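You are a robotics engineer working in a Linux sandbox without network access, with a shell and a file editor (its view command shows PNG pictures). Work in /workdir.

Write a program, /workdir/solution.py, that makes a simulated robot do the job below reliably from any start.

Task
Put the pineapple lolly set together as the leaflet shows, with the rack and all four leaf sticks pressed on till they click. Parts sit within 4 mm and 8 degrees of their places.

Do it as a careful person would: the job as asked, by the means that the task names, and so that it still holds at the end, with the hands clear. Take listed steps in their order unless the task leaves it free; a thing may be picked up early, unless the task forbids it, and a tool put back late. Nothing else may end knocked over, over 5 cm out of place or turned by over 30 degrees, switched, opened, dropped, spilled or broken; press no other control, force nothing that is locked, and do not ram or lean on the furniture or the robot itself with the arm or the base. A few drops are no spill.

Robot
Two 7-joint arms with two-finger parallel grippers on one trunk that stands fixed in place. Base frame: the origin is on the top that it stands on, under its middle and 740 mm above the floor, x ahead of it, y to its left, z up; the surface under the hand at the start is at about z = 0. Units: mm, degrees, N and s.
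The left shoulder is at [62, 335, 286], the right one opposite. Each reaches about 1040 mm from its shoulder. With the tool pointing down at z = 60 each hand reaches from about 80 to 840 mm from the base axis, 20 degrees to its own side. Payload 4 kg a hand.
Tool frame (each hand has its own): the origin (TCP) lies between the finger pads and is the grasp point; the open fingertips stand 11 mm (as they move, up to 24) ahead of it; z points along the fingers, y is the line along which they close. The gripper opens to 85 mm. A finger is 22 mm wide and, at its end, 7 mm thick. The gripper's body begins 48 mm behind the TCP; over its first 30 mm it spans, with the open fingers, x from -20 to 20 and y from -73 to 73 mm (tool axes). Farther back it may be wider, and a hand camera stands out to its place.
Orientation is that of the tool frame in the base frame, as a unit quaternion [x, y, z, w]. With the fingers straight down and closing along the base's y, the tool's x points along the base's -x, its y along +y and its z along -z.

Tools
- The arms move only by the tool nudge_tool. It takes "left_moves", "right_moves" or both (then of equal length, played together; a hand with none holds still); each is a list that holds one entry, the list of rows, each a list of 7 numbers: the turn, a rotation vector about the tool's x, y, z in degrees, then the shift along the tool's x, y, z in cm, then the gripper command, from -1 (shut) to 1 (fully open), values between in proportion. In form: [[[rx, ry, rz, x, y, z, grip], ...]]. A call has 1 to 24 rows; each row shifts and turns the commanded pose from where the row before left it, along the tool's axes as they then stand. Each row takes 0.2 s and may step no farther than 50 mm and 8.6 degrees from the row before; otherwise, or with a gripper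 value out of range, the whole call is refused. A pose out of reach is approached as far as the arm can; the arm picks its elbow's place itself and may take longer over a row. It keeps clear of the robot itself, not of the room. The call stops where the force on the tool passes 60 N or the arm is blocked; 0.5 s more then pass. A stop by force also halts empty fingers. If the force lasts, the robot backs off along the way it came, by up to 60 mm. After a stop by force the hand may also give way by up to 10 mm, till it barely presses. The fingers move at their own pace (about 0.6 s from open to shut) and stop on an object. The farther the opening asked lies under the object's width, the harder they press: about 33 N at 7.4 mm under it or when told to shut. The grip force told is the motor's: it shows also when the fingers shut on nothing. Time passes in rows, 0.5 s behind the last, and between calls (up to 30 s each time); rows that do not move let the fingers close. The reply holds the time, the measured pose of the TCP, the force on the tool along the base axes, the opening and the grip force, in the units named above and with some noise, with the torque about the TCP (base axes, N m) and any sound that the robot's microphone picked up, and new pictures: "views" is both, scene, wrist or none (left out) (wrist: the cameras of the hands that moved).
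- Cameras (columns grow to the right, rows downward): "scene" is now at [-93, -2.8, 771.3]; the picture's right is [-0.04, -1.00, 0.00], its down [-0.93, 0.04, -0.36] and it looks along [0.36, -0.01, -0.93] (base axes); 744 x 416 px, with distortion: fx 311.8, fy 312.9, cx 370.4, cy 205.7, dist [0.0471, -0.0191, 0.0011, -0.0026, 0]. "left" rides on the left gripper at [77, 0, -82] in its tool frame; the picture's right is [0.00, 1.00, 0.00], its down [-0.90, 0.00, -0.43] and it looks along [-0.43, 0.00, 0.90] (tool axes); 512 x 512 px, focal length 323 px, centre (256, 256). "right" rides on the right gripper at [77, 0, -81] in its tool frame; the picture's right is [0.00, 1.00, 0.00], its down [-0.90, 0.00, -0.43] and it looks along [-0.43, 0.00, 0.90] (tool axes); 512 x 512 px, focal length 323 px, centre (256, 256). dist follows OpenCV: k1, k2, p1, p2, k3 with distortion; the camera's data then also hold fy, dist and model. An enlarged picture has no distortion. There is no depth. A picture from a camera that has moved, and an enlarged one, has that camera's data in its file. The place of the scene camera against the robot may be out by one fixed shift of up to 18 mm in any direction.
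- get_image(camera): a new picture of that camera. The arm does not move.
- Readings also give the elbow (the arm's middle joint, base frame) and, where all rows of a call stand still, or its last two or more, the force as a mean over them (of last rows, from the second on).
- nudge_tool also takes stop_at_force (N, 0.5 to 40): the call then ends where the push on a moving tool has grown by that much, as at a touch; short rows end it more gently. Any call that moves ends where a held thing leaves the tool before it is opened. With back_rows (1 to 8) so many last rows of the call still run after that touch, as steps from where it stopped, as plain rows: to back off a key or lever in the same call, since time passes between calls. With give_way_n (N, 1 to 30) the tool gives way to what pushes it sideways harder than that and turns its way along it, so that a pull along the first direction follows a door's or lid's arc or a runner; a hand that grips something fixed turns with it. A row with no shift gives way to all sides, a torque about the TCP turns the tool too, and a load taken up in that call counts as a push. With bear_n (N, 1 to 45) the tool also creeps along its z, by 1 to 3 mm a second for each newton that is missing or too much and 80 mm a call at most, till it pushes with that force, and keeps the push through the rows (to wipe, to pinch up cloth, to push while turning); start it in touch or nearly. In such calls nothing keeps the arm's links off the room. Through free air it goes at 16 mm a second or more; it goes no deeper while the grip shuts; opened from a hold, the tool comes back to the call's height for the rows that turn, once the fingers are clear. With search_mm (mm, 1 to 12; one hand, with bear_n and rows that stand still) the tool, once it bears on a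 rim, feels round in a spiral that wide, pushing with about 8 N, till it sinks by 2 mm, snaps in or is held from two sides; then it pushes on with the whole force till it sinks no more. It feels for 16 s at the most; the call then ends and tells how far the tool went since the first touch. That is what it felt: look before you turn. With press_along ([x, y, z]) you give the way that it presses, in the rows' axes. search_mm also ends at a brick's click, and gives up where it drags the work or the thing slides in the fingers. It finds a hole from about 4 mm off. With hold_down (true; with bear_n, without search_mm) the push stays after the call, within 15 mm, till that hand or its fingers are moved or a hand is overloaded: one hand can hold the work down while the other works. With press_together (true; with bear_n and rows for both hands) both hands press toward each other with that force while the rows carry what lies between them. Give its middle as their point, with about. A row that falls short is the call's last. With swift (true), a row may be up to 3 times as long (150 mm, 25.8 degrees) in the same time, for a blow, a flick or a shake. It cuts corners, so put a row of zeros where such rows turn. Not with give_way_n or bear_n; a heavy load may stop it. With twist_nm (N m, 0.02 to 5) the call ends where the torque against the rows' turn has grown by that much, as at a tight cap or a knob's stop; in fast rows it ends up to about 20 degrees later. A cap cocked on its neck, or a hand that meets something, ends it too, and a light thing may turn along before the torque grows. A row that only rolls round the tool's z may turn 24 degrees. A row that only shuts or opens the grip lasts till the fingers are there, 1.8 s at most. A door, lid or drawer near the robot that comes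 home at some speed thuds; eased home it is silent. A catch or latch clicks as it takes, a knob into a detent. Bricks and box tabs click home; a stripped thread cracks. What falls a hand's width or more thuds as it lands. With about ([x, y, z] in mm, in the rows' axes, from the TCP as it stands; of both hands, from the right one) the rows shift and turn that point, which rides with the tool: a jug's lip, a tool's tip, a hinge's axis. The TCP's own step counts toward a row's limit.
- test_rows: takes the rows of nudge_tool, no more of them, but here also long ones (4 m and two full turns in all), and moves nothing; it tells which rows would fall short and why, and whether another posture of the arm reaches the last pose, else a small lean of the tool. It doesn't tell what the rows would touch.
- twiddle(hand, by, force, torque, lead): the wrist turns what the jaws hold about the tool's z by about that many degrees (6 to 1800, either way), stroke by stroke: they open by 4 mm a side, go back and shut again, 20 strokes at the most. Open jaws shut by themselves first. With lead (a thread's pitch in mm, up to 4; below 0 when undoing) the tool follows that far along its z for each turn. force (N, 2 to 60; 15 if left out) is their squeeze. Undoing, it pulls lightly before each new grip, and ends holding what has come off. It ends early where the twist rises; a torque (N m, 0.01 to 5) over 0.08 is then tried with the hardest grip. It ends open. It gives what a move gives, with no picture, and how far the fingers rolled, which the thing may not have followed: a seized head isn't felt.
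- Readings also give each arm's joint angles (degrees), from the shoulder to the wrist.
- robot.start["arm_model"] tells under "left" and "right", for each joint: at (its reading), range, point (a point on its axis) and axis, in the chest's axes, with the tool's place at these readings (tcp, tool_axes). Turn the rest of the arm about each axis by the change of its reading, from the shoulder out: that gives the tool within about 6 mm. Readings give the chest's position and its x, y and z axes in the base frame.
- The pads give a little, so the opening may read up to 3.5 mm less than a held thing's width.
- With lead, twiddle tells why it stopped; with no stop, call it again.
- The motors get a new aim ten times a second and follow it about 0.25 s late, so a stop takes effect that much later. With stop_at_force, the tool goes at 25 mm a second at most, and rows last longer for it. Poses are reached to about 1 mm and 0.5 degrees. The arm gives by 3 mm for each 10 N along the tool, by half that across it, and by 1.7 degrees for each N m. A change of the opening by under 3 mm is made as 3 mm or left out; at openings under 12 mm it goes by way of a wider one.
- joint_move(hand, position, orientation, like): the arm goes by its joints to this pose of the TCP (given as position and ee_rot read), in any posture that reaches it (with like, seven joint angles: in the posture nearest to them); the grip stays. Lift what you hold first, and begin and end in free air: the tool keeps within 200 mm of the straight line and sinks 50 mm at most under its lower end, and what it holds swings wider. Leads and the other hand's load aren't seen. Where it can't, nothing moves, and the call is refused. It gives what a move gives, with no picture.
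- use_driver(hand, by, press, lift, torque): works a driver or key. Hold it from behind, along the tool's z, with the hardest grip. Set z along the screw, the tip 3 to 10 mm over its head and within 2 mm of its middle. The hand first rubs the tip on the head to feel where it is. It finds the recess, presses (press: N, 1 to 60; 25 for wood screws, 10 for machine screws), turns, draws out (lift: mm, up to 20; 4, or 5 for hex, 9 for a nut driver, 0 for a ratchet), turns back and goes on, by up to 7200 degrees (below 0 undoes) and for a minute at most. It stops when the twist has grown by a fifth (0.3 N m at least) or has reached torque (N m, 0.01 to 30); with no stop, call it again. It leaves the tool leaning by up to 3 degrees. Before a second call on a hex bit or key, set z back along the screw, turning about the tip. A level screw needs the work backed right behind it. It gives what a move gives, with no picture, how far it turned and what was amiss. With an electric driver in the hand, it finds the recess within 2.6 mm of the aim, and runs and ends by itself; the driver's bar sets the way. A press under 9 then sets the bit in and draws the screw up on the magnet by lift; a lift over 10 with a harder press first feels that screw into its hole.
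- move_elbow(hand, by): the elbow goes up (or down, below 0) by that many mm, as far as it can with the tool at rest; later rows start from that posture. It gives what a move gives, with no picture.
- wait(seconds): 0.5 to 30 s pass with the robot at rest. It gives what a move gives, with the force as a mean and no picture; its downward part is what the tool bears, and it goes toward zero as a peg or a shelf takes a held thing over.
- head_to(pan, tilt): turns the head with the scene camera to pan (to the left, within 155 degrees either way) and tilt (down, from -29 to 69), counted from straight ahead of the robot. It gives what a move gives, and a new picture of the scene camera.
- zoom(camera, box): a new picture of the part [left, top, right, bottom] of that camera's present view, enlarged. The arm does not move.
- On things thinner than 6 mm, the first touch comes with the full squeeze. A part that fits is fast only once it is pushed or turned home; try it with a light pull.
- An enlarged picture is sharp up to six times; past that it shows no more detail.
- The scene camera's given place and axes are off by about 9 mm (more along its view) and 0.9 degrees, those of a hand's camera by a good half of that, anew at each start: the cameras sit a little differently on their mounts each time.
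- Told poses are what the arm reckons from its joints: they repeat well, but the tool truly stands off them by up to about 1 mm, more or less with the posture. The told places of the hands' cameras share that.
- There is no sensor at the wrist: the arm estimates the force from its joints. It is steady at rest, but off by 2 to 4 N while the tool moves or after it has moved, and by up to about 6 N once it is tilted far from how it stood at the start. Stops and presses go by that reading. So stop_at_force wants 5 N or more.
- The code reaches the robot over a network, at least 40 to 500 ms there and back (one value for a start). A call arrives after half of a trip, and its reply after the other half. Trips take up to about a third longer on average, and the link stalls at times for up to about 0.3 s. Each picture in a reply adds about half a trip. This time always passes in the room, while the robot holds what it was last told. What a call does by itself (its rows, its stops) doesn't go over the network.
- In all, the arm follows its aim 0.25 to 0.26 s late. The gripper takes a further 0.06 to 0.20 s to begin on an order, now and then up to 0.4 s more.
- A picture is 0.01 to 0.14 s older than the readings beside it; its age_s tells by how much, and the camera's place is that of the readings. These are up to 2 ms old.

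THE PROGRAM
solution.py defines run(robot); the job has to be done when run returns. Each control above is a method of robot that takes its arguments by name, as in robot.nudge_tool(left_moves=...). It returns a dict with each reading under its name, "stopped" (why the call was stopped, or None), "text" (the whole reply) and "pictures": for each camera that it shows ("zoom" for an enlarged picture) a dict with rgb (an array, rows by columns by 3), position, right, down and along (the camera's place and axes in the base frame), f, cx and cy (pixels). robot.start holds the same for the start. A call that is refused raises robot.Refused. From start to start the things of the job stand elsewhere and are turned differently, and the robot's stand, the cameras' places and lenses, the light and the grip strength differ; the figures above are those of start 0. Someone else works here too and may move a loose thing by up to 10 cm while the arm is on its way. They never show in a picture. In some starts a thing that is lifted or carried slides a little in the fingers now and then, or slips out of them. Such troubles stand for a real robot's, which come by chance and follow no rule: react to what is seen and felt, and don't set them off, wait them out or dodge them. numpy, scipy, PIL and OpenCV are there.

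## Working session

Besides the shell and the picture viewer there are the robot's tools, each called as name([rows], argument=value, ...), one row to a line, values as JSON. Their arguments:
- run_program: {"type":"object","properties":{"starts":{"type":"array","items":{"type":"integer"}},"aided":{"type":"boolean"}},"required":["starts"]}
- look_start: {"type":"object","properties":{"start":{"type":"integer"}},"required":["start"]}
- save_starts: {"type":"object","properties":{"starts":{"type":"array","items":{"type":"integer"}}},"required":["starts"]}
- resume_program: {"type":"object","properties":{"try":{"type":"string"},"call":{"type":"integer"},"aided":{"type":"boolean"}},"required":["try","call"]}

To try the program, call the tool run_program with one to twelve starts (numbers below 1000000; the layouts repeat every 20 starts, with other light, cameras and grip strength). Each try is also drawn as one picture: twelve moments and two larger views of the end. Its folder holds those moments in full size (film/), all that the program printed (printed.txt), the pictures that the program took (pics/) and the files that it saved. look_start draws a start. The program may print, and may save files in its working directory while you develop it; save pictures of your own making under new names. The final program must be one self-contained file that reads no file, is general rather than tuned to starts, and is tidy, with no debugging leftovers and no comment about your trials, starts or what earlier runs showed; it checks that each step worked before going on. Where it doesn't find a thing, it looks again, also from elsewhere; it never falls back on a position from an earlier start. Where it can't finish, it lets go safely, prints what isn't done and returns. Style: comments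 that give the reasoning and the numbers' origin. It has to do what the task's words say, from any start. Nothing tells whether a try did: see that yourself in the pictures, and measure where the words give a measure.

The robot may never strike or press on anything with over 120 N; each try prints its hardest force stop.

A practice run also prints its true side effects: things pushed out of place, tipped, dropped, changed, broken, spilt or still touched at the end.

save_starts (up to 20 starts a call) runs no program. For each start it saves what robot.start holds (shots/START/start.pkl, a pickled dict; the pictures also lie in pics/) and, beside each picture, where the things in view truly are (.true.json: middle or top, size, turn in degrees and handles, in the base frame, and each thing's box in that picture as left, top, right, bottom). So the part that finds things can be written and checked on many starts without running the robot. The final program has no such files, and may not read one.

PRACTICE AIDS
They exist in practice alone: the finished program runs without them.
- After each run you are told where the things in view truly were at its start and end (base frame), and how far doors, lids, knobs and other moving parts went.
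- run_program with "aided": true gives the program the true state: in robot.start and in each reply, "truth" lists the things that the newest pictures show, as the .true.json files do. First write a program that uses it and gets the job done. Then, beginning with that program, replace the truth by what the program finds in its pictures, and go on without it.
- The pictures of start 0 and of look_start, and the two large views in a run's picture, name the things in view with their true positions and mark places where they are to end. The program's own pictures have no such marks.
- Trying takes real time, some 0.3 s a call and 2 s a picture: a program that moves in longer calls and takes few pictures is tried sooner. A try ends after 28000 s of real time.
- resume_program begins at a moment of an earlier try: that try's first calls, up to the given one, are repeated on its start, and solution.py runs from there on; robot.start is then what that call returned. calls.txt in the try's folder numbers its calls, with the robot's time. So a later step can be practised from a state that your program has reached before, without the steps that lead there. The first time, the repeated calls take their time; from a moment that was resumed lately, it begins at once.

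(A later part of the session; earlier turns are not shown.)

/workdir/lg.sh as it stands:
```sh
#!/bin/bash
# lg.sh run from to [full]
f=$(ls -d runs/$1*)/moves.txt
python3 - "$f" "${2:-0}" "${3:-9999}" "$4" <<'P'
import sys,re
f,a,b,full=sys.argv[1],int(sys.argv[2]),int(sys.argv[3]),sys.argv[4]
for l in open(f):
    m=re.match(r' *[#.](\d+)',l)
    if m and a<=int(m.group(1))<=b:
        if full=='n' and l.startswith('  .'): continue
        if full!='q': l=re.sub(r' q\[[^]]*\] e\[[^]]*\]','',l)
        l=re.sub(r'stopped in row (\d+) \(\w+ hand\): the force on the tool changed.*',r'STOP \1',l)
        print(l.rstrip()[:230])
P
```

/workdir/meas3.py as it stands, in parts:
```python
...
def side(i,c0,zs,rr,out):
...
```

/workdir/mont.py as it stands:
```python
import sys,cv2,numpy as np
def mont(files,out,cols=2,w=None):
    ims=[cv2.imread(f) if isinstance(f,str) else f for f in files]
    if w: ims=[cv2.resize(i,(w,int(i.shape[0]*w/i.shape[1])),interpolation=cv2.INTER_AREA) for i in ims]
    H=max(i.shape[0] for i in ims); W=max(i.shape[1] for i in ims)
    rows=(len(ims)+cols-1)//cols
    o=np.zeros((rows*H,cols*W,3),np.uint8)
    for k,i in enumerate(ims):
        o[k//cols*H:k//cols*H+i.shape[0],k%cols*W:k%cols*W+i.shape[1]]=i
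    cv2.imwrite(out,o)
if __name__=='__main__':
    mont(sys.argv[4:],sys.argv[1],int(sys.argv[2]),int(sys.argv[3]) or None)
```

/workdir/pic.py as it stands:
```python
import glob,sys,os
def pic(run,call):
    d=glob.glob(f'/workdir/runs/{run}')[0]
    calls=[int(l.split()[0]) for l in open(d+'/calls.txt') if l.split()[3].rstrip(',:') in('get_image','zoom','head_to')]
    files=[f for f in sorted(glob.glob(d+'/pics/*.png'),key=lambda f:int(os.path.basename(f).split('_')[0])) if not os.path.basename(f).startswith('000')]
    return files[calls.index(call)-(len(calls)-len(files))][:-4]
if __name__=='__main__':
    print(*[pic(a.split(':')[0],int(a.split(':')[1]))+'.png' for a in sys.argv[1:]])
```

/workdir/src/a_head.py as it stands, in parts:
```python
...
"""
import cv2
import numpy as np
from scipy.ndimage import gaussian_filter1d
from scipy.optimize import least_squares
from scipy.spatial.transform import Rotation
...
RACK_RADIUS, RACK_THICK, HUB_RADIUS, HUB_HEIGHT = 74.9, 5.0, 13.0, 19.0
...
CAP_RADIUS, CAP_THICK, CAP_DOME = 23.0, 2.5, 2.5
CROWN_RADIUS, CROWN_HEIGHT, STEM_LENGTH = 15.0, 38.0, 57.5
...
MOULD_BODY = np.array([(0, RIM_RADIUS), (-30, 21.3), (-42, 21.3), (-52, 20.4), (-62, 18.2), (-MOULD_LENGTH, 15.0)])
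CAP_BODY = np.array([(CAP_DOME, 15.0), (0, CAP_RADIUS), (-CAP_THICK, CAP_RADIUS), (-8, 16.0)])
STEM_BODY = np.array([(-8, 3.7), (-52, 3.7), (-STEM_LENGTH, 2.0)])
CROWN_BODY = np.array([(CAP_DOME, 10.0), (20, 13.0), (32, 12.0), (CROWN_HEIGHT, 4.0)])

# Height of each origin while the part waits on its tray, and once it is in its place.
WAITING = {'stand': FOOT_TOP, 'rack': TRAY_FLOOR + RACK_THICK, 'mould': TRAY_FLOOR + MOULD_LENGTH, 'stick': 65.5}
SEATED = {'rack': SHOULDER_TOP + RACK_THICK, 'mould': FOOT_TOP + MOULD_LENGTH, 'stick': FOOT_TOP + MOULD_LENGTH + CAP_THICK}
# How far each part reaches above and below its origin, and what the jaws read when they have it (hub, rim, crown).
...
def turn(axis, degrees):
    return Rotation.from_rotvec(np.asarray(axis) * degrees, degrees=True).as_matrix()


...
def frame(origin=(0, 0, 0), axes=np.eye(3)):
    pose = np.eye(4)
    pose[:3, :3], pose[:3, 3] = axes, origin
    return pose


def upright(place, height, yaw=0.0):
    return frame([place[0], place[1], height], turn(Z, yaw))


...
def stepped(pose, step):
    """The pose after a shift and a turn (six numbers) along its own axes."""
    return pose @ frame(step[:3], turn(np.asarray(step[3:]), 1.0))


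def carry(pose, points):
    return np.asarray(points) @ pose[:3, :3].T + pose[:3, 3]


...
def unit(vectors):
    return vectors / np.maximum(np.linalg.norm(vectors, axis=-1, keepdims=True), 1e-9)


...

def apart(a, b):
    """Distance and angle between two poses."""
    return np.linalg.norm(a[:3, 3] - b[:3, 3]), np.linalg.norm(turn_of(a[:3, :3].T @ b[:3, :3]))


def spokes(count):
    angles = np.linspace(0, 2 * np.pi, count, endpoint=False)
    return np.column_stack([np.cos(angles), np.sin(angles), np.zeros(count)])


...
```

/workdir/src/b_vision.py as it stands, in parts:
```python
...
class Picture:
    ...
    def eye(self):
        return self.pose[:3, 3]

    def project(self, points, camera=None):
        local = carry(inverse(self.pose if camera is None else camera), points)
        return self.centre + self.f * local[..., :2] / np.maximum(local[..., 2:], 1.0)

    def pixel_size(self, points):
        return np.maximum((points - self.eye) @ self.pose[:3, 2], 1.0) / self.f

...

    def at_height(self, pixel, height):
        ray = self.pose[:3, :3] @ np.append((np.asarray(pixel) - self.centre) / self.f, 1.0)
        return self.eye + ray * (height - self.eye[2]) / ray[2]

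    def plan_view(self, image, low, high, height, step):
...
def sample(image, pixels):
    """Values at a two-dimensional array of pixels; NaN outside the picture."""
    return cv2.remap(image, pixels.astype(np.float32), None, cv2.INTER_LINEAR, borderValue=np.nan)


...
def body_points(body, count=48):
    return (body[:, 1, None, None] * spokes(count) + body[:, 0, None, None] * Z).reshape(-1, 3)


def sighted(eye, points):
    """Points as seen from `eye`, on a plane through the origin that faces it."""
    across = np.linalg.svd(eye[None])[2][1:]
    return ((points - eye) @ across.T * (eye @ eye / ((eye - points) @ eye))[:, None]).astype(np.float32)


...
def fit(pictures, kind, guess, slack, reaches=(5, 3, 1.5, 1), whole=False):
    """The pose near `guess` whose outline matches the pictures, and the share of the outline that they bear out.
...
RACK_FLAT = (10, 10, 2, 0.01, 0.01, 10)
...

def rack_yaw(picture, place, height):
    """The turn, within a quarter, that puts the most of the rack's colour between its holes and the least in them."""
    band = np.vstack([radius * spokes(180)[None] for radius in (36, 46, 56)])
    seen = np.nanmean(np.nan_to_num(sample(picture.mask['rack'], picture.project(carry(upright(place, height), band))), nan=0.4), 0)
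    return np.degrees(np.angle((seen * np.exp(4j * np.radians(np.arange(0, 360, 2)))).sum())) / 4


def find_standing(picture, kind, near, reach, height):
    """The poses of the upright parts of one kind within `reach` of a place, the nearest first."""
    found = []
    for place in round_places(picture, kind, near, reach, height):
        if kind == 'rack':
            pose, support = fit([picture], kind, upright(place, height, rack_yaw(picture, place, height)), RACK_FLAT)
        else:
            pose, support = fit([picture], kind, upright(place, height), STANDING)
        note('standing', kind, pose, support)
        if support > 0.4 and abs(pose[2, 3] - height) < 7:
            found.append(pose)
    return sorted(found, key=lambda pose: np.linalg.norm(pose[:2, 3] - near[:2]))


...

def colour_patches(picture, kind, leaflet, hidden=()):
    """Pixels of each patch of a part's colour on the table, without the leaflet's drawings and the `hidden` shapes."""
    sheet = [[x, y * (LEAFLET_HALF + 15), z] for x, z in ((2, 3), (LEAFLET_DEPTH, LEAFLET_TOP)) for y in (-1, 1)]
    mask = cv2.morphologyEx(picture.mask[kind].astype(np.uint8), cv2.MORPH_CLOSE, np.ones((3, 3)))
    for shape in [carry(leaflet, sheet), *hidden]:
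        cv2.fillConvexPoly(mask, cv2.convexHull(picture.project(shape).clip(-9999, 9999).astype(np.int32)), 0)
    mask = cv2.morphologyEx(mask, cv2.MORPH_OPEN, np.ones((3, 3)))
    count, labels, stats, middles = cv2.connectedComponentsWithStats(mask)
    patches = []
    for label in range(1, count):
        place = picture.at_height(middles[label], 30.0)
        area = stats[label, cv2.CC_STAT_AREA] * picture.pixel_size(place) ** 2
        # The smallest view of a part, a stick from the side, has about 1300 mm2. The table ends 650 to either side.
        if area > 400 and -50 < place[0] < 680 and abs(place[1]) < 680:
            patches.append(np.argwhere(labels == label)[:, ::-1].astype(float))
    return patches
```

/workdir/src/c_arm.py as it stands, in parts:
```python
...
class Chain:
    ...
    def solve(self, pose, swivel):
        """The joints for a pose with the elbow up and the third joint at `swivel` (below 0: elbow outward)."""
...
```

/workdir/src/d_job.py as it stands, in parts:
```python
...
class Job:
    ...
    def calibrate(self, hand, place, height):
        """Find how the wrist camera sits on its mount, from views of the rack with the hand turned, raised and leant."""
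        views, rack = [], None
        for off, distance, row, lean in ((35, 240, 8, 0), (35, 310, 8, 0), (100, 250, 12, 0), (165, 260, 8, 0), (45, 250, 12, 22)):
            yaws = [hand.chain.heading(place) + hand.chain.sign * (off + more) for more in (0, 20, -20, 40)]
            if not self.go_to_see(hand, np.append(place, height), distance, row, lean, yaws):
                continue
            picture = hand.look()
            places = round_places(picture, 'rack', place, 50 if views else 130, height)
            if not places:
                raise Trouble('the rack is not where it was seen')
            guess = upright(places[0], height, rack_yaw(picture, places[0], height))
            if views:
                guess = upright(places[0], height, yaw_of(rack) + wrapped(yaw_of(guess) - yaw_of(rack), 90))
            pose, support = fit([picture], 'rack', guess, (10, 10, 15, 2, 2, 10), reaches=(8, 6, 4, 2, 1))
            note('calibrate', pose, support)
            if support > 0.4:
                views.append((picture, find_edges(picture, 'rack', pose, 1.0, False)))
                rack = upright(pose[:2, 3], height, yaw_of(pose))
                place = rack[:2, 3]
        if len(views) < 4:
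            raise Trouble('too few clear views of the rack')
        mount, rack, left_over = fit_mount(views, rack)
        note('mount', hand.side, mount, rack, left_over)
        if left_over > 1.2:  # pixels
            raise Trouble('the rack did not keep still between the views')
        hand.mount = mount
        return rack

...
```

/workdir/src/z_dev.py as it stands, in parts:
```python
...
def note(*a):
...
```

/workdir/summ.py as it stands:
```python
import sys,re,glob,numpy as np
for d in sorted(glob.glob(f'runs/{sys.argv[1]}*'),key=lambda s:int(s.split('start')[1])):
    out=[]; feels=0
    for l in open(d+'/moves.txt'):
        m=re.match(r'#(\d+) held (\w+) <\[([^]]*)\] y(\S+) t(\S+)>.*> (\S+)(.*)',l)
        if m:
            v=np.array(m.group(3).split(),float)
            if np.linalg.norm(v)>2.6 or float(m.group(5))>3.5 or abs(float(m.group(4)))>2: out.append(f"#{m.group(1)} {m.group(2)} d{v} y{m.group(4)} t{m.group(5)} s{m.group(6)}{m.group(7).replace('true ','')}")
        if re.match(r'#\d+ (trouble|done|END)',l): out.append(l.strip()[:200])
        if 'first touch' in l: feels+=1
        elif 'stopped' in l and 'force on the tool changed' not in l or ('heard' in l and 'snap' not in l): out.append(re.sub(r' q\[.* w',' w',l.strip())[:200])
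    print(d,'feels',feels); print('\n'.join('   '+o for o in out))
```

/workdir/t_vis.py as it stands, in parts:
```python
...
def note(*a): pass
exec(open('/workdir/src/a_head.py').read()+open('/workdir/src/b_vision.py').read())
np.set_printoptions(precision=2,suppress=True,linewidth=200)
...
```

```bash
cd /workdir && python3 summ.py 019 | sed 's/END.*\[/END [/; s/ERR.*yaw//' | cut -c1-170; for a in "14 103 108" "11 70 75" "23 19 24" "25 68 73"; do set -- $a; echo == $1; ./lg.sh 019_start$1 $2 $3 | cut -c1-150; done
```

```text
runs/019_start7 feels 0
   #185 done True [stick stick stick stick]
   #9999 END [('mould', 1.6, 45.0, 0), ('mould', 1.6, 45.0, 0), ('mould', 0.7, 45.0, 0), ('mould', 0.7, 45.0, 0), ('stick', 1.6, 73.0, 0), ('stick', 0.7, 73.0, 0), ('stic
runs/019_start11 feels 0
   #75 trouble the mould is not where it was seen
   #159 stick d[-1.02 -1.57 -5.46] y0.0 t0.1 s1.00  33.0 tilt 1
   #175 stick d[-0.91 -0.96 -2.57] y0.1 t0.1 s0.96  -6.0 tilt 1
   #200 done True [stick stick stick stick]
   #9999 END [('mould', 0.8, 45.0, 0), ('mould', 0.8, 45.0, 0), ('mould', 1.5, 45.0, 0), ('mould', 0.4, 45.0, 0), ('stick', 0.8, 73.0, 0), ('stick', 0.4, 73.0, 0), ('stic
runs/019_start12 feels 0
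   #189 done True [stick stick stick stick]
   #9999 END [('mould', 1.2, 45.0, 0), ('mould', 1.7, 45.0, 0), ('mould', 1.0, 45.0, 0), ('mould', 1.1, 45.0, 0), ('stick', 1.2, 73.0, 0), ('stick', 1.0, 73.0, 0), ('stic
runs/019_start14 feels 0
   #108 trouble the mould is not where it was seen
   #162 stick d[-0.37  1.63  2.01] y0.1 t0.4 s0.97  -19.0 tilt 0
   #203 done True [stick stick stick stick]
   #9999 END [('mould', 1.1, 45.0, 0), ('mould', 1.1, 45.0, 0), ('mould', 0.4, 45.0, 0), ('mould', 1.9, 45.0, 0), ('stick', 1.1, 73.0, 0), ('stick', 1.9, 73.0, 0), ('stic
runs/019_start15 feels 0
   #209 done True [stick stick stick stick]
   #9999 END [('mould', 0.7, 45.0, 0), ('mould', 1.1, 45.0, 0), ('mould', 1.2, 45.0, 0), ('mould', 1.2, 45.0, 0), ('stick', 0.7, 73.0, 0), ('stick', 1.2, 73.0, 0), ('stic
runs/019_start16 feels 1
   #186 done True [stick stick stick stick]
   #9999 END [('mould', 1.4, 45.0, 0), ('mould', 0.8, 45.0, 0), ('mould', 1.7, 45.0, 0), ('mould', 1.5, 45.0, 0), ('stick', 0.8, 73.0, 0), ('stick', 1.5, 73.0, 0), ('stic
runs/019_start17 feels 0
   #187 done True [stick stick stick stick]
   #9999 END [('mould', 1.1, 45.0, 0), ('mould', 0.6, 45.0, 0), ('mould', 0.4, 45.0, 0), ('mould', 0.6, 45.0, 0), ('stick', 0.6, 73.0, 0), ('stick', 0.6, 73.0, 0), ('stic
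runs/019_start18 feels 0
   #191 done True [stick stick stick stick]
   #9999 END [('mould', 0.3, 45.0, 0), ('mould', 1.1, 45.0, 0), ('mould', 1.4, 45.0, 0), ('mould', 0.7, 45.0, 0), ('stick', 1.1, 73.0, 0), ('stick', 0.7, 73.0, 0), ('stic
runs/019_start19 feels 1
   #187 done True [stick stick stick stick]
   #9999 END [('mould', 1.3, 45.0, 0), ('mould', 0.4, 45.0, 0), ('mould', 0.7, 45.0, 0), ('mould', 1.3, 45.0, 0), ('stick', 1.3, 73.0, 0), ('stick', 0.7, 73.0, 0), ('stic
runs/019_start22 feels 0
   #145 stick d[ 0.16 -1.16 -3.27] y-0.0 t0.1 s1.00  28.0 tilt 0
   #185 done True [stick stick stick stick]
   #9999 END [('mould', 0.9, 45.0, 0), ('mould', 0.6, 45.0, 0), ('mould', 0.9, 45.0, 0), ('mould', 0.5, 45.0, 0), ('stick', 0.9, 73.0, 0), ('stick', 0.9, 73.0, 0), ('stic
runs/019_start23 feels 0
   #24 trouble the rack is not where it was seen
   #203 done True [stick stick stick stick]
   #9999 END [('mould', 0.7, 45.0, 0), ('mould', 1.6, 45.0, 0), ('mould', 0.7, 45.0, 0), ('mould', 1.6, 45.0, 0), ('stick', 0.7, 73.0, 0), ('stick', 0.7, 73.0, 0), ('stic
runs/019_start25 feels 1
   #73 trouble the mould is not where it was seen
   #188 stick d[ 1.59  2.23 -0.18] y0.3 t0.6 s0.79  23.0 tilt 1
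   #197 done True [stick stick stick stick]
   #9999 END [('mould', 1.1, 45.0, 0), ('mould', 0.8, 45.0, 0), ('mould', 0.3, 45.0, 0), ('mould', 0.3, 45.0, 0), ('stick', 1.1, 73.0, 0), ('stick', 0.3, 73.0, 0), ('stic
== 14
  .103 r t189.9 [242.0, 11.3, 84.6] y2 F[0.0, 0.1, -0.2] w54.1
  .104 r t191.6 [242.7, 10.8, 199.8] y2 F[2.0, 0.1, -1.7] w54.1
  .105 r t194.5 [188.7, -230.2, 164.6] y-6 F[1.2, 1.0, -0.9] w54.1
#106 standing mould <[ 183.77 -229.1    74.78] y0.0 t0.0> 1.00 ERR [ 0.8  0.9 -1.2] true yaw 0.0 tilt 0
  .107 r t196.3 [183.4, -228.7, 106.4] y-5 F[1.3, 0.3, -0.1] w60.0
#108 trouble the mould is not where it was seen
== 11
  .70 l t110.4 [193.6, 62.2, 84.3] y-19 F[2.0, 1.0, 0.9] w53.6
  .71 l t111.8 [193.5, 63.0, 199.9] y-19 F[1.4, 0.5, -0.8] w53.6
  .72 l t114.0 [229.6, 204.5, 164.8] y7 F[0.7, 0.4, -0.5] w53.6
#73 standing mould <[225.81 202.23  74.94] y0.0 t0.0> 1.00 ERR [-0.2  0.2 -1.1] true yaw 2.0 tilt 0
  .74 l t115.1 [226.1, 202.5, 107.0] y6 F[1.0, 1.0, 0.2] w60.9
#75 trouble the mould is not where it was seen
== 23
#20 peg <[254.41 164.73   9.  ] y-0.3 t0.0> 0.91 ERR [-0.6 -0.3  0.5] true yaw 0.0 tilt 0
  .21 l t48.8 [310.2, 373.9, 164.9] y53 F[-0.3, -0.7, -1.1] w85.3
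#22 standing rack <[310.56 373.42   8.79] y14.8 t0.0> 0.95 ERR [ 0.6  0.4 -0.2] true yaw 15.0 tilt 0
  .23 l t50.4 [310.7, 373.8, 59.3] y54 F[0.0, 0.6, 0.0] w50.5
#24 trouble the rack is not where it was seen
== 25
  .68 l t117.9 [424.9, 159.2, 85.1] y20 F[0.1, 1.4, 1.9] w54.4
  .69 l t119.6 [425.2, 159.7, 200.6] y19 F[0.9, 1.3, 0.7] w54.4
  .70 l t122.3 [237.7, 314.0, 165.1] y38 F[-0.4, 1.3, 1.1] w54.4
#71 standing mould <[234.16 311.03  73.74] y0.0 t0.0> 1.00 ERR [ 1.2  1.  -2.3] true yaw 0.0 tilt 0
  .72 l t124.1 [234.2, 311.1, 105.5] y37 F[-0.9, 1.1, 2.1] w60.5
#73 trouble the mould is not where it was seen
```

```bash
cd /workdir && python3 mont.py tmp/m.jpg 4 380 $(python3 pic.py 019_start14:106 019_start11:73 019_start23:22 019_start25:71 019_start14:108 019_start11:75 019_start23:24 019_start25:73); for a in "14 108 118" "11 75 85" "23 24 34" "25 73 83"; do set -- $a; echo == $1; ./lg.sh 019_start$1 $2 $3 n | grep standing | cut -c1-150; done
```

```text
== 14
== 11
== 23
== 25
```

View /workdir/tmp/m.jpg

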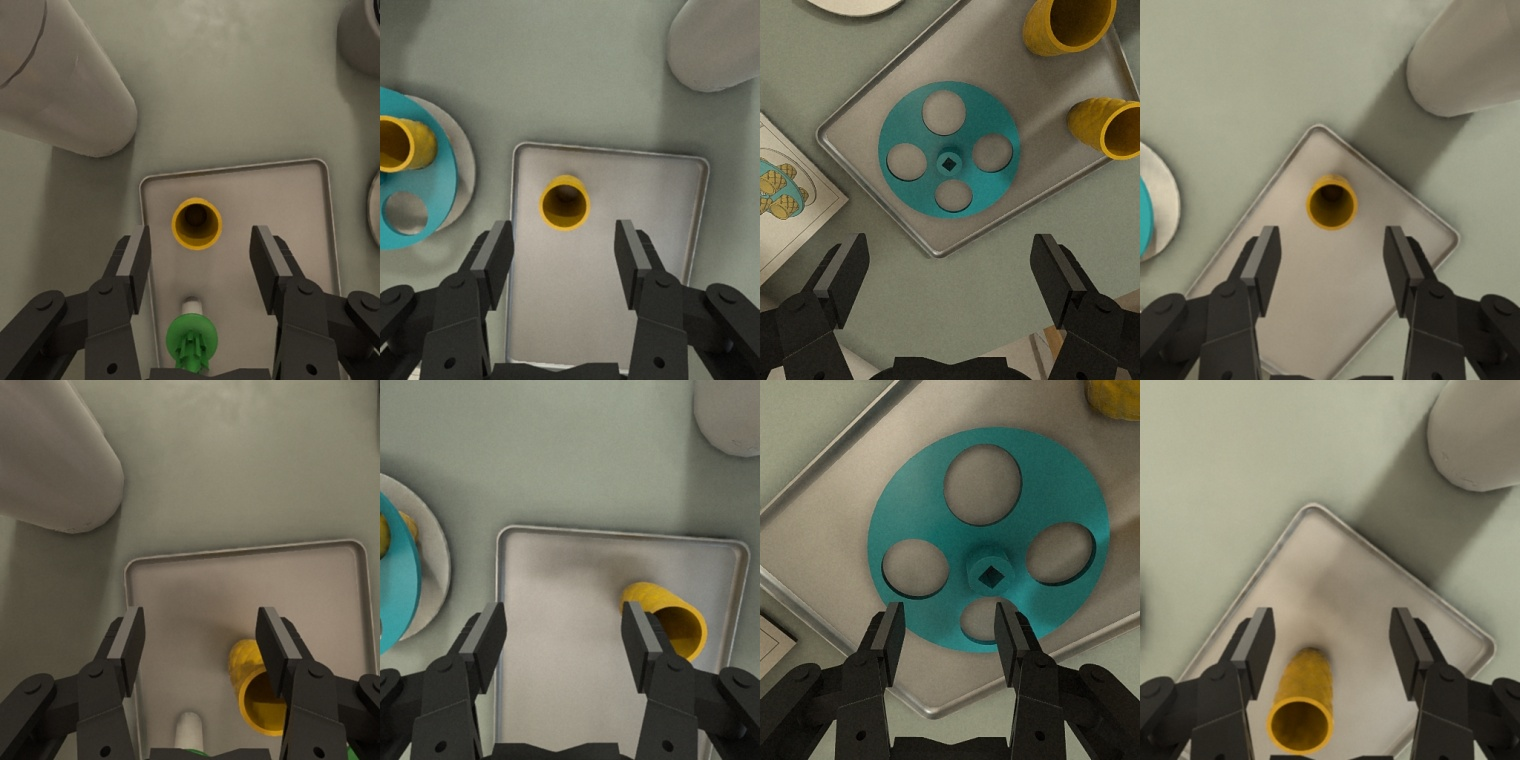

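```bash
cd /workdir && cp -r src tmp/src_019 && grep -h "left " runs/019_*/moves.txt | grep -v mount | awk '{print $3,$4}' | python3 -c "
import sys,numpy as np
L=[l.split() for l in sys.stdin]
print('mould',np.percentile([float(l[0]) for l in L if len(l)==1],[0,10,50,90,100])); print('click',np.percentile([float(l[0]) for l in L if len(l)==2],[0,10,50,90,100]))
"; ./lg.sh 019_start7 36 42 | cut -c1-200;  ./lg.sh 019_start7 176 183 | cut -c1-200; grep -h -B3 -A2 "first touch" runs/019_*/moves.txt | sed 's/ q\[.*e\[[^]]*\]//' | cut -c1-220; cat t_plan.py
```

```text
mould [-1.14  -0.692  0.365  1.236  2.54 ]
  .36 l t66.5 [268.0, -22.5, 75.1] y3 F[-1.0, 0.1, 0.5] w38.7
  .37 l t68.2 [267.7, -21.8, 201.2] y3 F[0.0, 0.5, -1.6] w38.7
  .38 l t70.4 [313.7, 189.2, 230.4] y25 F[0.4, 0.7, -0.9] w38.7
  .39 l t72.7 [359.6, 400.6, 259.6] y57 F[0.6, 0.8, -1.2] w38.7
  .40 r t76.1 [271.9, -20.6, 195.5] y21 F[-0.4, 0.5, -1.2] w85.3
#41 calibrate <[271.72 -23.58  53.53] y-0.1 t0.3> 0.96
  .42 r t77.2 [272.2, -21.2, 200.2] y21 F[-0.2, 0.3, -0.7] w85.3
  .176 r t282.9 [303.2, -53.0, 225.7] y4 F[1.1, -0.1, -0.5] w24.4
#177 held stick <[ 0.32 -0.58  1.14] y0.4 t0.3> <[303.55 -53.28 197.76] y4.5 t0.6> 0.94 ERR [ 0.5 -0.2  0.3] true yaw -6.0 tilt 0
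#177 set <[270.23 -21.97  49.51] y-0.0 t0.0> 0.38
#177 standing rack <[270.24 -21.96  49.49] y-0.1 t0.0> 0.37 ERR [1.2 1.  0.5] true yaw 0.0 tilt 0
#177 standing mould <[303.83 -54.79  78.32] y0.0 t0.0> 0.85 ERR [ 2.8  0.2 -2.7] true yaw -16.0 tilt 0
  .178 r t283.9 [303.7, -54.4, 224.6] y4 F[-1.1, 0.3, 0.6] w24.4
  .179 r t285.2 [302.9, -53.6, 175.1] y4 F[-0.6, 1.0, -0.4] w24.4
#180 held stick <[ 0.74  0.05 -1.59] y-0.1 t0.1> <[303.99 -54.07 145.57] y4.6 t0.3> 0.87 ERR [ 1.9 -0.1 -0.9] true yaw -6.0 tilt 0
#180 set <[269.83 -21.88  49.64] y-0.1 t0.0> 0.38
#180 standing mould <[303.03 -54.87  79.7 ] y0.0 t0.0> 0.82 ERR [ 2.   0.1 -1.3] true yaw -16.0 tilt 0
#180 hover 2.73 0.39
  .181 r t289.0 [301.8, -54.2, 118.5] y4 F[-0.9, -0.1, -0.1] w24.4
  .182 r t292.4 [302.2, -54.1, 112.2] y4 F[-0.5, 0.9, 0.5] w24.4 heard: snap STOP 14
#182 left -0.82 True
  .183 r t293.6 [302.2, -54.1, 112.1] y4 F[-0.3, 1.4, -1.3] w37.2
#34 hover 0.84 0.20 
  .35 l t63.9 [266.7, -18.0, 80.7] y-3 F[-0.3, -0.5, -1.1] w26.0
  .36 l t66.6 [266.9, -18.3, 76.3] y-3 F[-0.3, -0.7, 2.9] w26.0 stopped in row 10 (left hand): the force on the tool changed by as much as was asked; the 
  .37 l t68.9 [266.6, -18.3, 75.0] y-3 F[-0.5, -1.5, 2.5] w26.0 the left tool went since the first touch: [-0.1, -0.1, -1.0] heard: snap stopped in row 2 (left hand): it sank and bears again, or is held from two sides; t
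#37 left 0.70 True 
  .38 l t70.1 [266.6, -18.3, 74.9] y-3 F[-0.1, -1.3, 1.6] w39.6
--
#180 hover 1.35 0.16 
  .181 r t289.3 [225.2, 47.6, 118.4] y22 F[0.7, 2.2, 0.9] w24.3
  .182 r t292.2 [225.0, 48.3, 116.4] y21 F[1.4, 2.7, 1.6] w24.3 stopped in row 11 (right hand): the force on the tool changed by as much as was asked; the
  .183 r t302.0 [222.8, 45.8, 110.9] y21 F[1.8, 0.7, 1.0] w24.3 the right tool went since the first touch: [-3.2, -3.3, -5.2] heard: snap stopped in row 2 (right hand): it sank and bears again, or is held from two sides;
#183 left -1.41 True 
  .184 r t303.4 [222.8, 45.8, 110.8] y21 F[1.7, 0.6, -0.4] w38.0
--
#33 seat <[392.64 124.27  10.38] y6.6 t0.0> 0.40 ERR [ 0.6 -0.7  1.9] true yaw 6.0 tilt 0
#33 hover 0.65 0.21 
  .34 l t54.6 [393.5, 124.1, 99.3] y39 F[-0.6, 0.2, 2.5] w25.6 stopped in row 5 (left hand): the force on the tool changed by as much as was asked; the c
  .35 l t58.4 [393.4, 123.5, 75.1] y40 F[-0.4, -0.2, 3.0] w25.6 the left tool went since the first touch: [-0.2, -0.2, -24.0] heard: snap stopped in row 2 (left hand): it sank and bears again, or is held from two sides; 
#35 left 1.72 True 
  .36 l t59.7 [393.4, 123.5, 75.0] y40 F[-0.6, -0.2, 2.6] w39.2
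import pickle,json,glob,time,sys
def note(*a): pass
def note_reply(*a): pass
exec(''.join(open(f'/workdir/src/{f}.py').read() for f in ('a_head','b_vision','c_arm','d_job')))
np.set_printoptions(precision=0,suppress=True,linewidth=200)
class R:
    def __init__(s,n): s.start=pickle.load(open(f'shots/{n}/start.pkl','rb'))
def things(n):
    out={}
    for f in glob.glob(f'shots/{n}/pics/*.true.json'):
        for t in json.load(open(f))['things']: out[(t['name'],*t['centre'])]=t
    return list(out.values())
def layout(n):
    T={}
    for m in [k for k in (n,n+20) if glob.glob(f'shots/{k}')]:
        for t in things(m): T[(t['name'],*t['centre'])]=t
    return lambda name:[t for t in T.values() if t['name']==name]
def job(n):
    J=Job(R(n)); g=layout(n)
    st=g('lolly stand')[0]; J.stand=upright(st['centre'],FOOT_TOP,st['yaw']); l=g('leaflet')[0]; J.leaflet=upright(np.array(l['centre'][:2])-[85,0],0,l['yaw']+90)
    return J,g
if __name__=='__main__':
  for n in range(20):
    J,g=job(n); t=time.time()
    for k,name in (('rack','lolly rack'),('mould','lolly mould'),('stick','leaf stick')): J.loose[k]=[np.array(t['centre'][:2]) for t in g(name)]
    J.holders=list(J.loose['stick']); out=[]
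    while J.next_part():
        kind,slot=J.next_part(); P=J.loose[kind]
        if not P: out.append('none'); 
        else:
            i=max(range(len(P)),key=lambda i:P[i][1])
            try:
                h,yaw,lean=J.plan_grasp(kind,upright(P[i],WAITING[kind]),slot); out.append(f"{kind[0]}{h.side[0].upper()}{lean}/{h.chain.sign*(yaw-h.chain.heading(P[i])):.0f}")
            except Trouble as e: out.append('FAIL')
            del P[i]
        if kind=='rack': J.rack_on=True
        else: J.slots[slot]=kind
    print(n,J.stand[:2,3],*out,round(time.time()-t,1))Traceback (most recent call last):
  File "<string>", line 4, in <module>
    print('mould',np.percentile([float(l[0]) for l in L if len(l)==1],[0,10,50,90,100])); print('click',np.percentile([float(l[0]) for l in L if len(l)==2],[0,10,50,90,100]))
                                                                                                                       ~~~~~^^^^^^
ValueError: could not convert string to float: 't54.2'
```

```bash
cd /workdir && ls tmp/src_019 && python3 - <<'E'
p='src/a_head.py'; s=open(p).read()
s=s.replace("from scipy.optimize import least_squares","from scipy.optimize import least_squares, minimize")
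s=s.replace("""CROWN_BODY = np.array([(CAP_DOME, 10.0), (20, 13.0), (32, 12.0), (CROWN_HEIGHT, 4.0)])
""","""CROWN_BODY = np.array([(CAP_DOME, 10.0), (20, 13.0), (32, 12.0), (CROWN_HEIGHT, 4.0)])
DISC_BODY = np.array([(0, RACK_RADIUS), (-RACK_THICK, RACK_RADIUS)])
HUB_BODY = np.array([(HUB_HEIGHT, HUB_RADIUS), (0, HUB_RADIUS)])
BODIES = {'rack': (DISC_BODY, HUB_BODY), 'mould': (MOULD_BODY,), 'stick': (CAP_BODY, STEM_BODY, CROWN_BODY)}
""")
s=s.replace('''def apart(a, b):''','''def framed(origin, axis, across):
    """The frame whose z is `axis`, with its y as near to `across` as may be."""
    x = unit(np.cross(across, axis))
    return frame(origin, np.column_stack([x, np.cross(axis, x), axis]))


def spun(pose, yaw):
    """A nearly upright pose, turned about its own z to that yaw."""
    return framed(pose[:3, 3], pose[:3, 2], turn(Z, yaw) @ Y)


def apart(a, b):''')
open(p,'w').write(s)

p='src/b_vision.py'; s=open(p).read()
s=s.replace('''    def at_height(self, pixel, height):
        ray = self.pose[:3, :3] @ np.append((np.asarray(pixel) - self.centre) / self.f, 1.0)
        return self.eye + ray * (height - self.eye[2]) / ray[2]
''','''    def ray(self, pixel):
        return unit(self.pose[:3, :3] @ np.append((np.asarray(pixel) - self.centre) / self.f, 1.0))

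    def at_height(self, pixel, height):
        ray = self.ray(pixel)
        return self.eye + ray * (height - self.eye[2]) / ray[2]

    def covered(self, shapes):
        """The pixels that these convex shapes take up."""
        image = np.zeros(self.size[::-1], np.uint8)
        for shape in shapes:
            ahead = shape[(shape - self.eye) @ self.pose[:3, 2] > 10]
            if len(ahead):
                cv2.fillConvexPoly(image, cv2.convexHull((8 * self.project(ahead)).astype(np.int32)), 1, shift=3)
        return image.view(bool)
''')
s=s.replace('''def sighted(eye, points):''','''def part_shapes(kind, pose, margin=0.0):
    """Points round each convex piece of a part, grown by `margin`."""
    grown = [np.vstack([body + [margin, margin], body + [-margin, margin]]) if margin else body for body in BODIES[kind]]
    return [carry(pose, body_points(body, 16)) for body in grown]


def sighted(eye, points):''')
a=s.index("def colour_patches(")
s=s[:a]+'''def colour_patches(picture, kind, known):
    """The pixels of each patch of a part's colour on the table, leaving out those that the `known` shapes cover."""
    mask = cv2.morphologyEx(picture.mask[kind].astype(np.uint8), cv2.MORPH_CLOSE, np.ones((3, 3)))
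    mask = cv2.morphologyEx(mask * ~picture.covered(known), cv2.MORPH_OPEN, np.ones((3, 3)))
    count, labels, stats, middles = cv2.connectedComponentsWithStats(mask)
    patches = []
    for label in range(1, count):
        place = picture.at_height(middles[label], 30.0)
        area = stats[label, cv2.CC_STAT_AREA] * picture.pixel_size(place) ** 2
        # The smallest view of a part, a stick from the side, has about 1300 mm2. The table ends 650 to either side.
        if area > 400 and -50 < place[0] < 680 and abs(place[1]) < 680:
            patches.append(np.argwhere(labels == label)[:, ::-1])
    return patches


def crossing(eyes, rays):
    """The point nearest to several lines of sight, and the most that one of them misses it by."""
    across = [np.eye(3) - np.outer(ray, ray) for ray in rays]
    point = np.linalg.solve(sum(across) + 1e-6 * np.eye(3), sum(matrix @ eye for matrix, eye in zip(across, eyes)))
    return point, max(np.linalg.norm(matrix @ (point - eye)) for matrix, eye in zip(across, eyes))


def find_fallen(views, kind, near):
    """The pose of the part nearest to a place, however it lies, and how well it covers its patches (0 to 1).

    `views` are pictures from different sides, each with the known shapes in it. The lines of sight to the part's
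    colour cross near its middle; from there its model is turned every way until it covers the same pixels.
    """
    views = [(picture, patches, ~picture.covered(known)) for picture, known in views
             if (patches := colour_patches(picture, kind, known))]
    if len(views) < 2:
        return None, 0.0
    eyes, options = [view[0].eye for view in views], []
    for patches in itertools.product(*[view[1] for view in views]):
        point, miss = crossing(eyes, [view[0].ray(patch.mean(0)) for view, patch in zip(views, patches)])
        options.append((4 * miss + np.linalg.norm(point[:2] - near[:2]) + 4 * abs(point[2] - point[2].clip(0, 130)), point, patches))
    _, middle, patches = min(options, key=lambda option: option[0])
    seen = [np.zeros(view[2].shape, np.uint8) for view in views]
    for image, patch in zip(seen, patches):  # a rack's holes and a mould's dark bore are filled in
        if kind == 'stick':
            image[patch[:, 1], patch[:, 0]] = 1
        else:
            cv2.fillConvexPoly(image, cv2.convexHull(patch.astype(np.int32)), 1)
    shapes, half_way = part_shapes(kind, np.eye(4)), {'rack': 0.0, 'mould': -34.0, 'stick': 3.0}[kind]

    def pose_at(values):
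        axis = unit(values[3:])
        return framed(values[:3] - half_way * axis, axis, np.cross(Z, axis) + 0.01 * Y)

    def mismatch(values):
        pose, both, either = pose_at(values), 0, 1
        for (picture, _, free), image in zip(views, seen):
            model = picture.covered([carry(pose, shape) for shape in shapes])
            both += np.count_nonzero(model & image.view(bool) & free)
            either += np.count_nonzero((model | image.view(bool)) & free)
        return 1 - both / either

    rises = (90, 70) if kind == 'rack' else (90, 60, 20, 0, -20, -90)
    starts = [np.append(middle, 50 * turn(Z, yaw) @ turn(Y, -rise) @ X)  # an axis of length 50 makes the six alike in scale
              for rise in rises for yaw in range(0, 360, 20 if abs(rise) < 90 else 360)]
    starts.sort(key=mismatch)
    # A part's two ends look much alike, so the best start that points the other way is followed up too.
    starts = starts[:2] + [start for start in starts if start[3:] @ starts[0][3:] < 0][:1]
    results = [minimize(mismatch, start, method='Nelder-Mead',
                        options={'initial_simplex': start + np.vstack([np.zeros(6), 7 * np.eye(6)]), 'maxfev': 260})
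               for start in starts]
    best = min(results, key=lambda result: result.fun)
    pose, pictures = pose_at(best.x), [view[0] for view in views]
    if kind == 'rack':
        pose = stepped(pose, [0, 0, 0, 0, 0, rack_yaw(pictures[0], pose)])
    exact, support = fit(pictures, kind, pose, (3, 3, 3, 4, 4, 8 if kind == 'rack' else 0.01), (4, 2.5, 1.5, 1), whole=True)
    note('lying', kind, pose, 1 - best.fun, exact, support)
    return exact if support > 0.35 else pose, 1 - best.fun
'''
s=s.replace('''def rack_yaw(picture, place, height):
    """The turn, within a quarter, that puts the most of the rack's colour between its holes and the least in them."""
    band = np.vstack([radius * spokes(180)[None] for radius in (36, 46, 56)])
    seen = np.nanmean(np.nan_to_num(sample(picture.mask['rack'], picture.project(carry(upright(place, height), band))), nan=0.4), 0)
''','''def rack_yaw(picture, pose):
    """The turn, within a quarter, that puts the most of the rack's colour between its holes and the least in them."""
    band = np.vstack([radius * spokes(180)[None] for radius in (36, 46, 56)])
    seen = np.nan_to_num(sample(picture.mask['rack'], picture.project(carry(pose, band))), nan=0.4).mean(0)
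''')
s=s.replace("rack_yaw(picture, place, height)), RACK_FLAT)","rack_yaw(picture, upright(place, height))), RACK_FLAT)")
open(p,'w').write(s)
p='src/a_head.py'; s=open(p).read()
s=s.replace("import cv2\n","import itertools\n\nimport cv2\n")
open(p,'w').write(s)
p='src/d_job.py'; s=open(p).read()
s=s.replace("rack_yaw(picture, places[0], height))","rack_yaw(picture, upright(places[0], height)))")
open(p,'w').write(s)
E
python3 -c "import sys; print(sys.version)"; grep -h "^#[0-9]* left " runs/01[89]_*/moves.txt | awk '{print $3,$4}' | python3 -c "
import sys,numpy as np
L=[l.split() for l in sys.stdin]
print('mould',np.percentile([float(l[0]) for l in L if len(l)==1],[0,10,50,90,100])); print('click',np.percentile([float(l[0]) for l in L if len(l)==2],[0,10,50,90,100]))
"
```

```text
a_head.py
b_vision.py
c_arm.py
d_job.py
z_dev.py
3.13.15 (main, Aug  5 2026, 12:25:43) [GCC 15.3.0]
mould [-1.14  -0.492  0.66   1.877  2.54 ]
click [-2.07  -1.386 -0.3    1.238  1.85 ]
```

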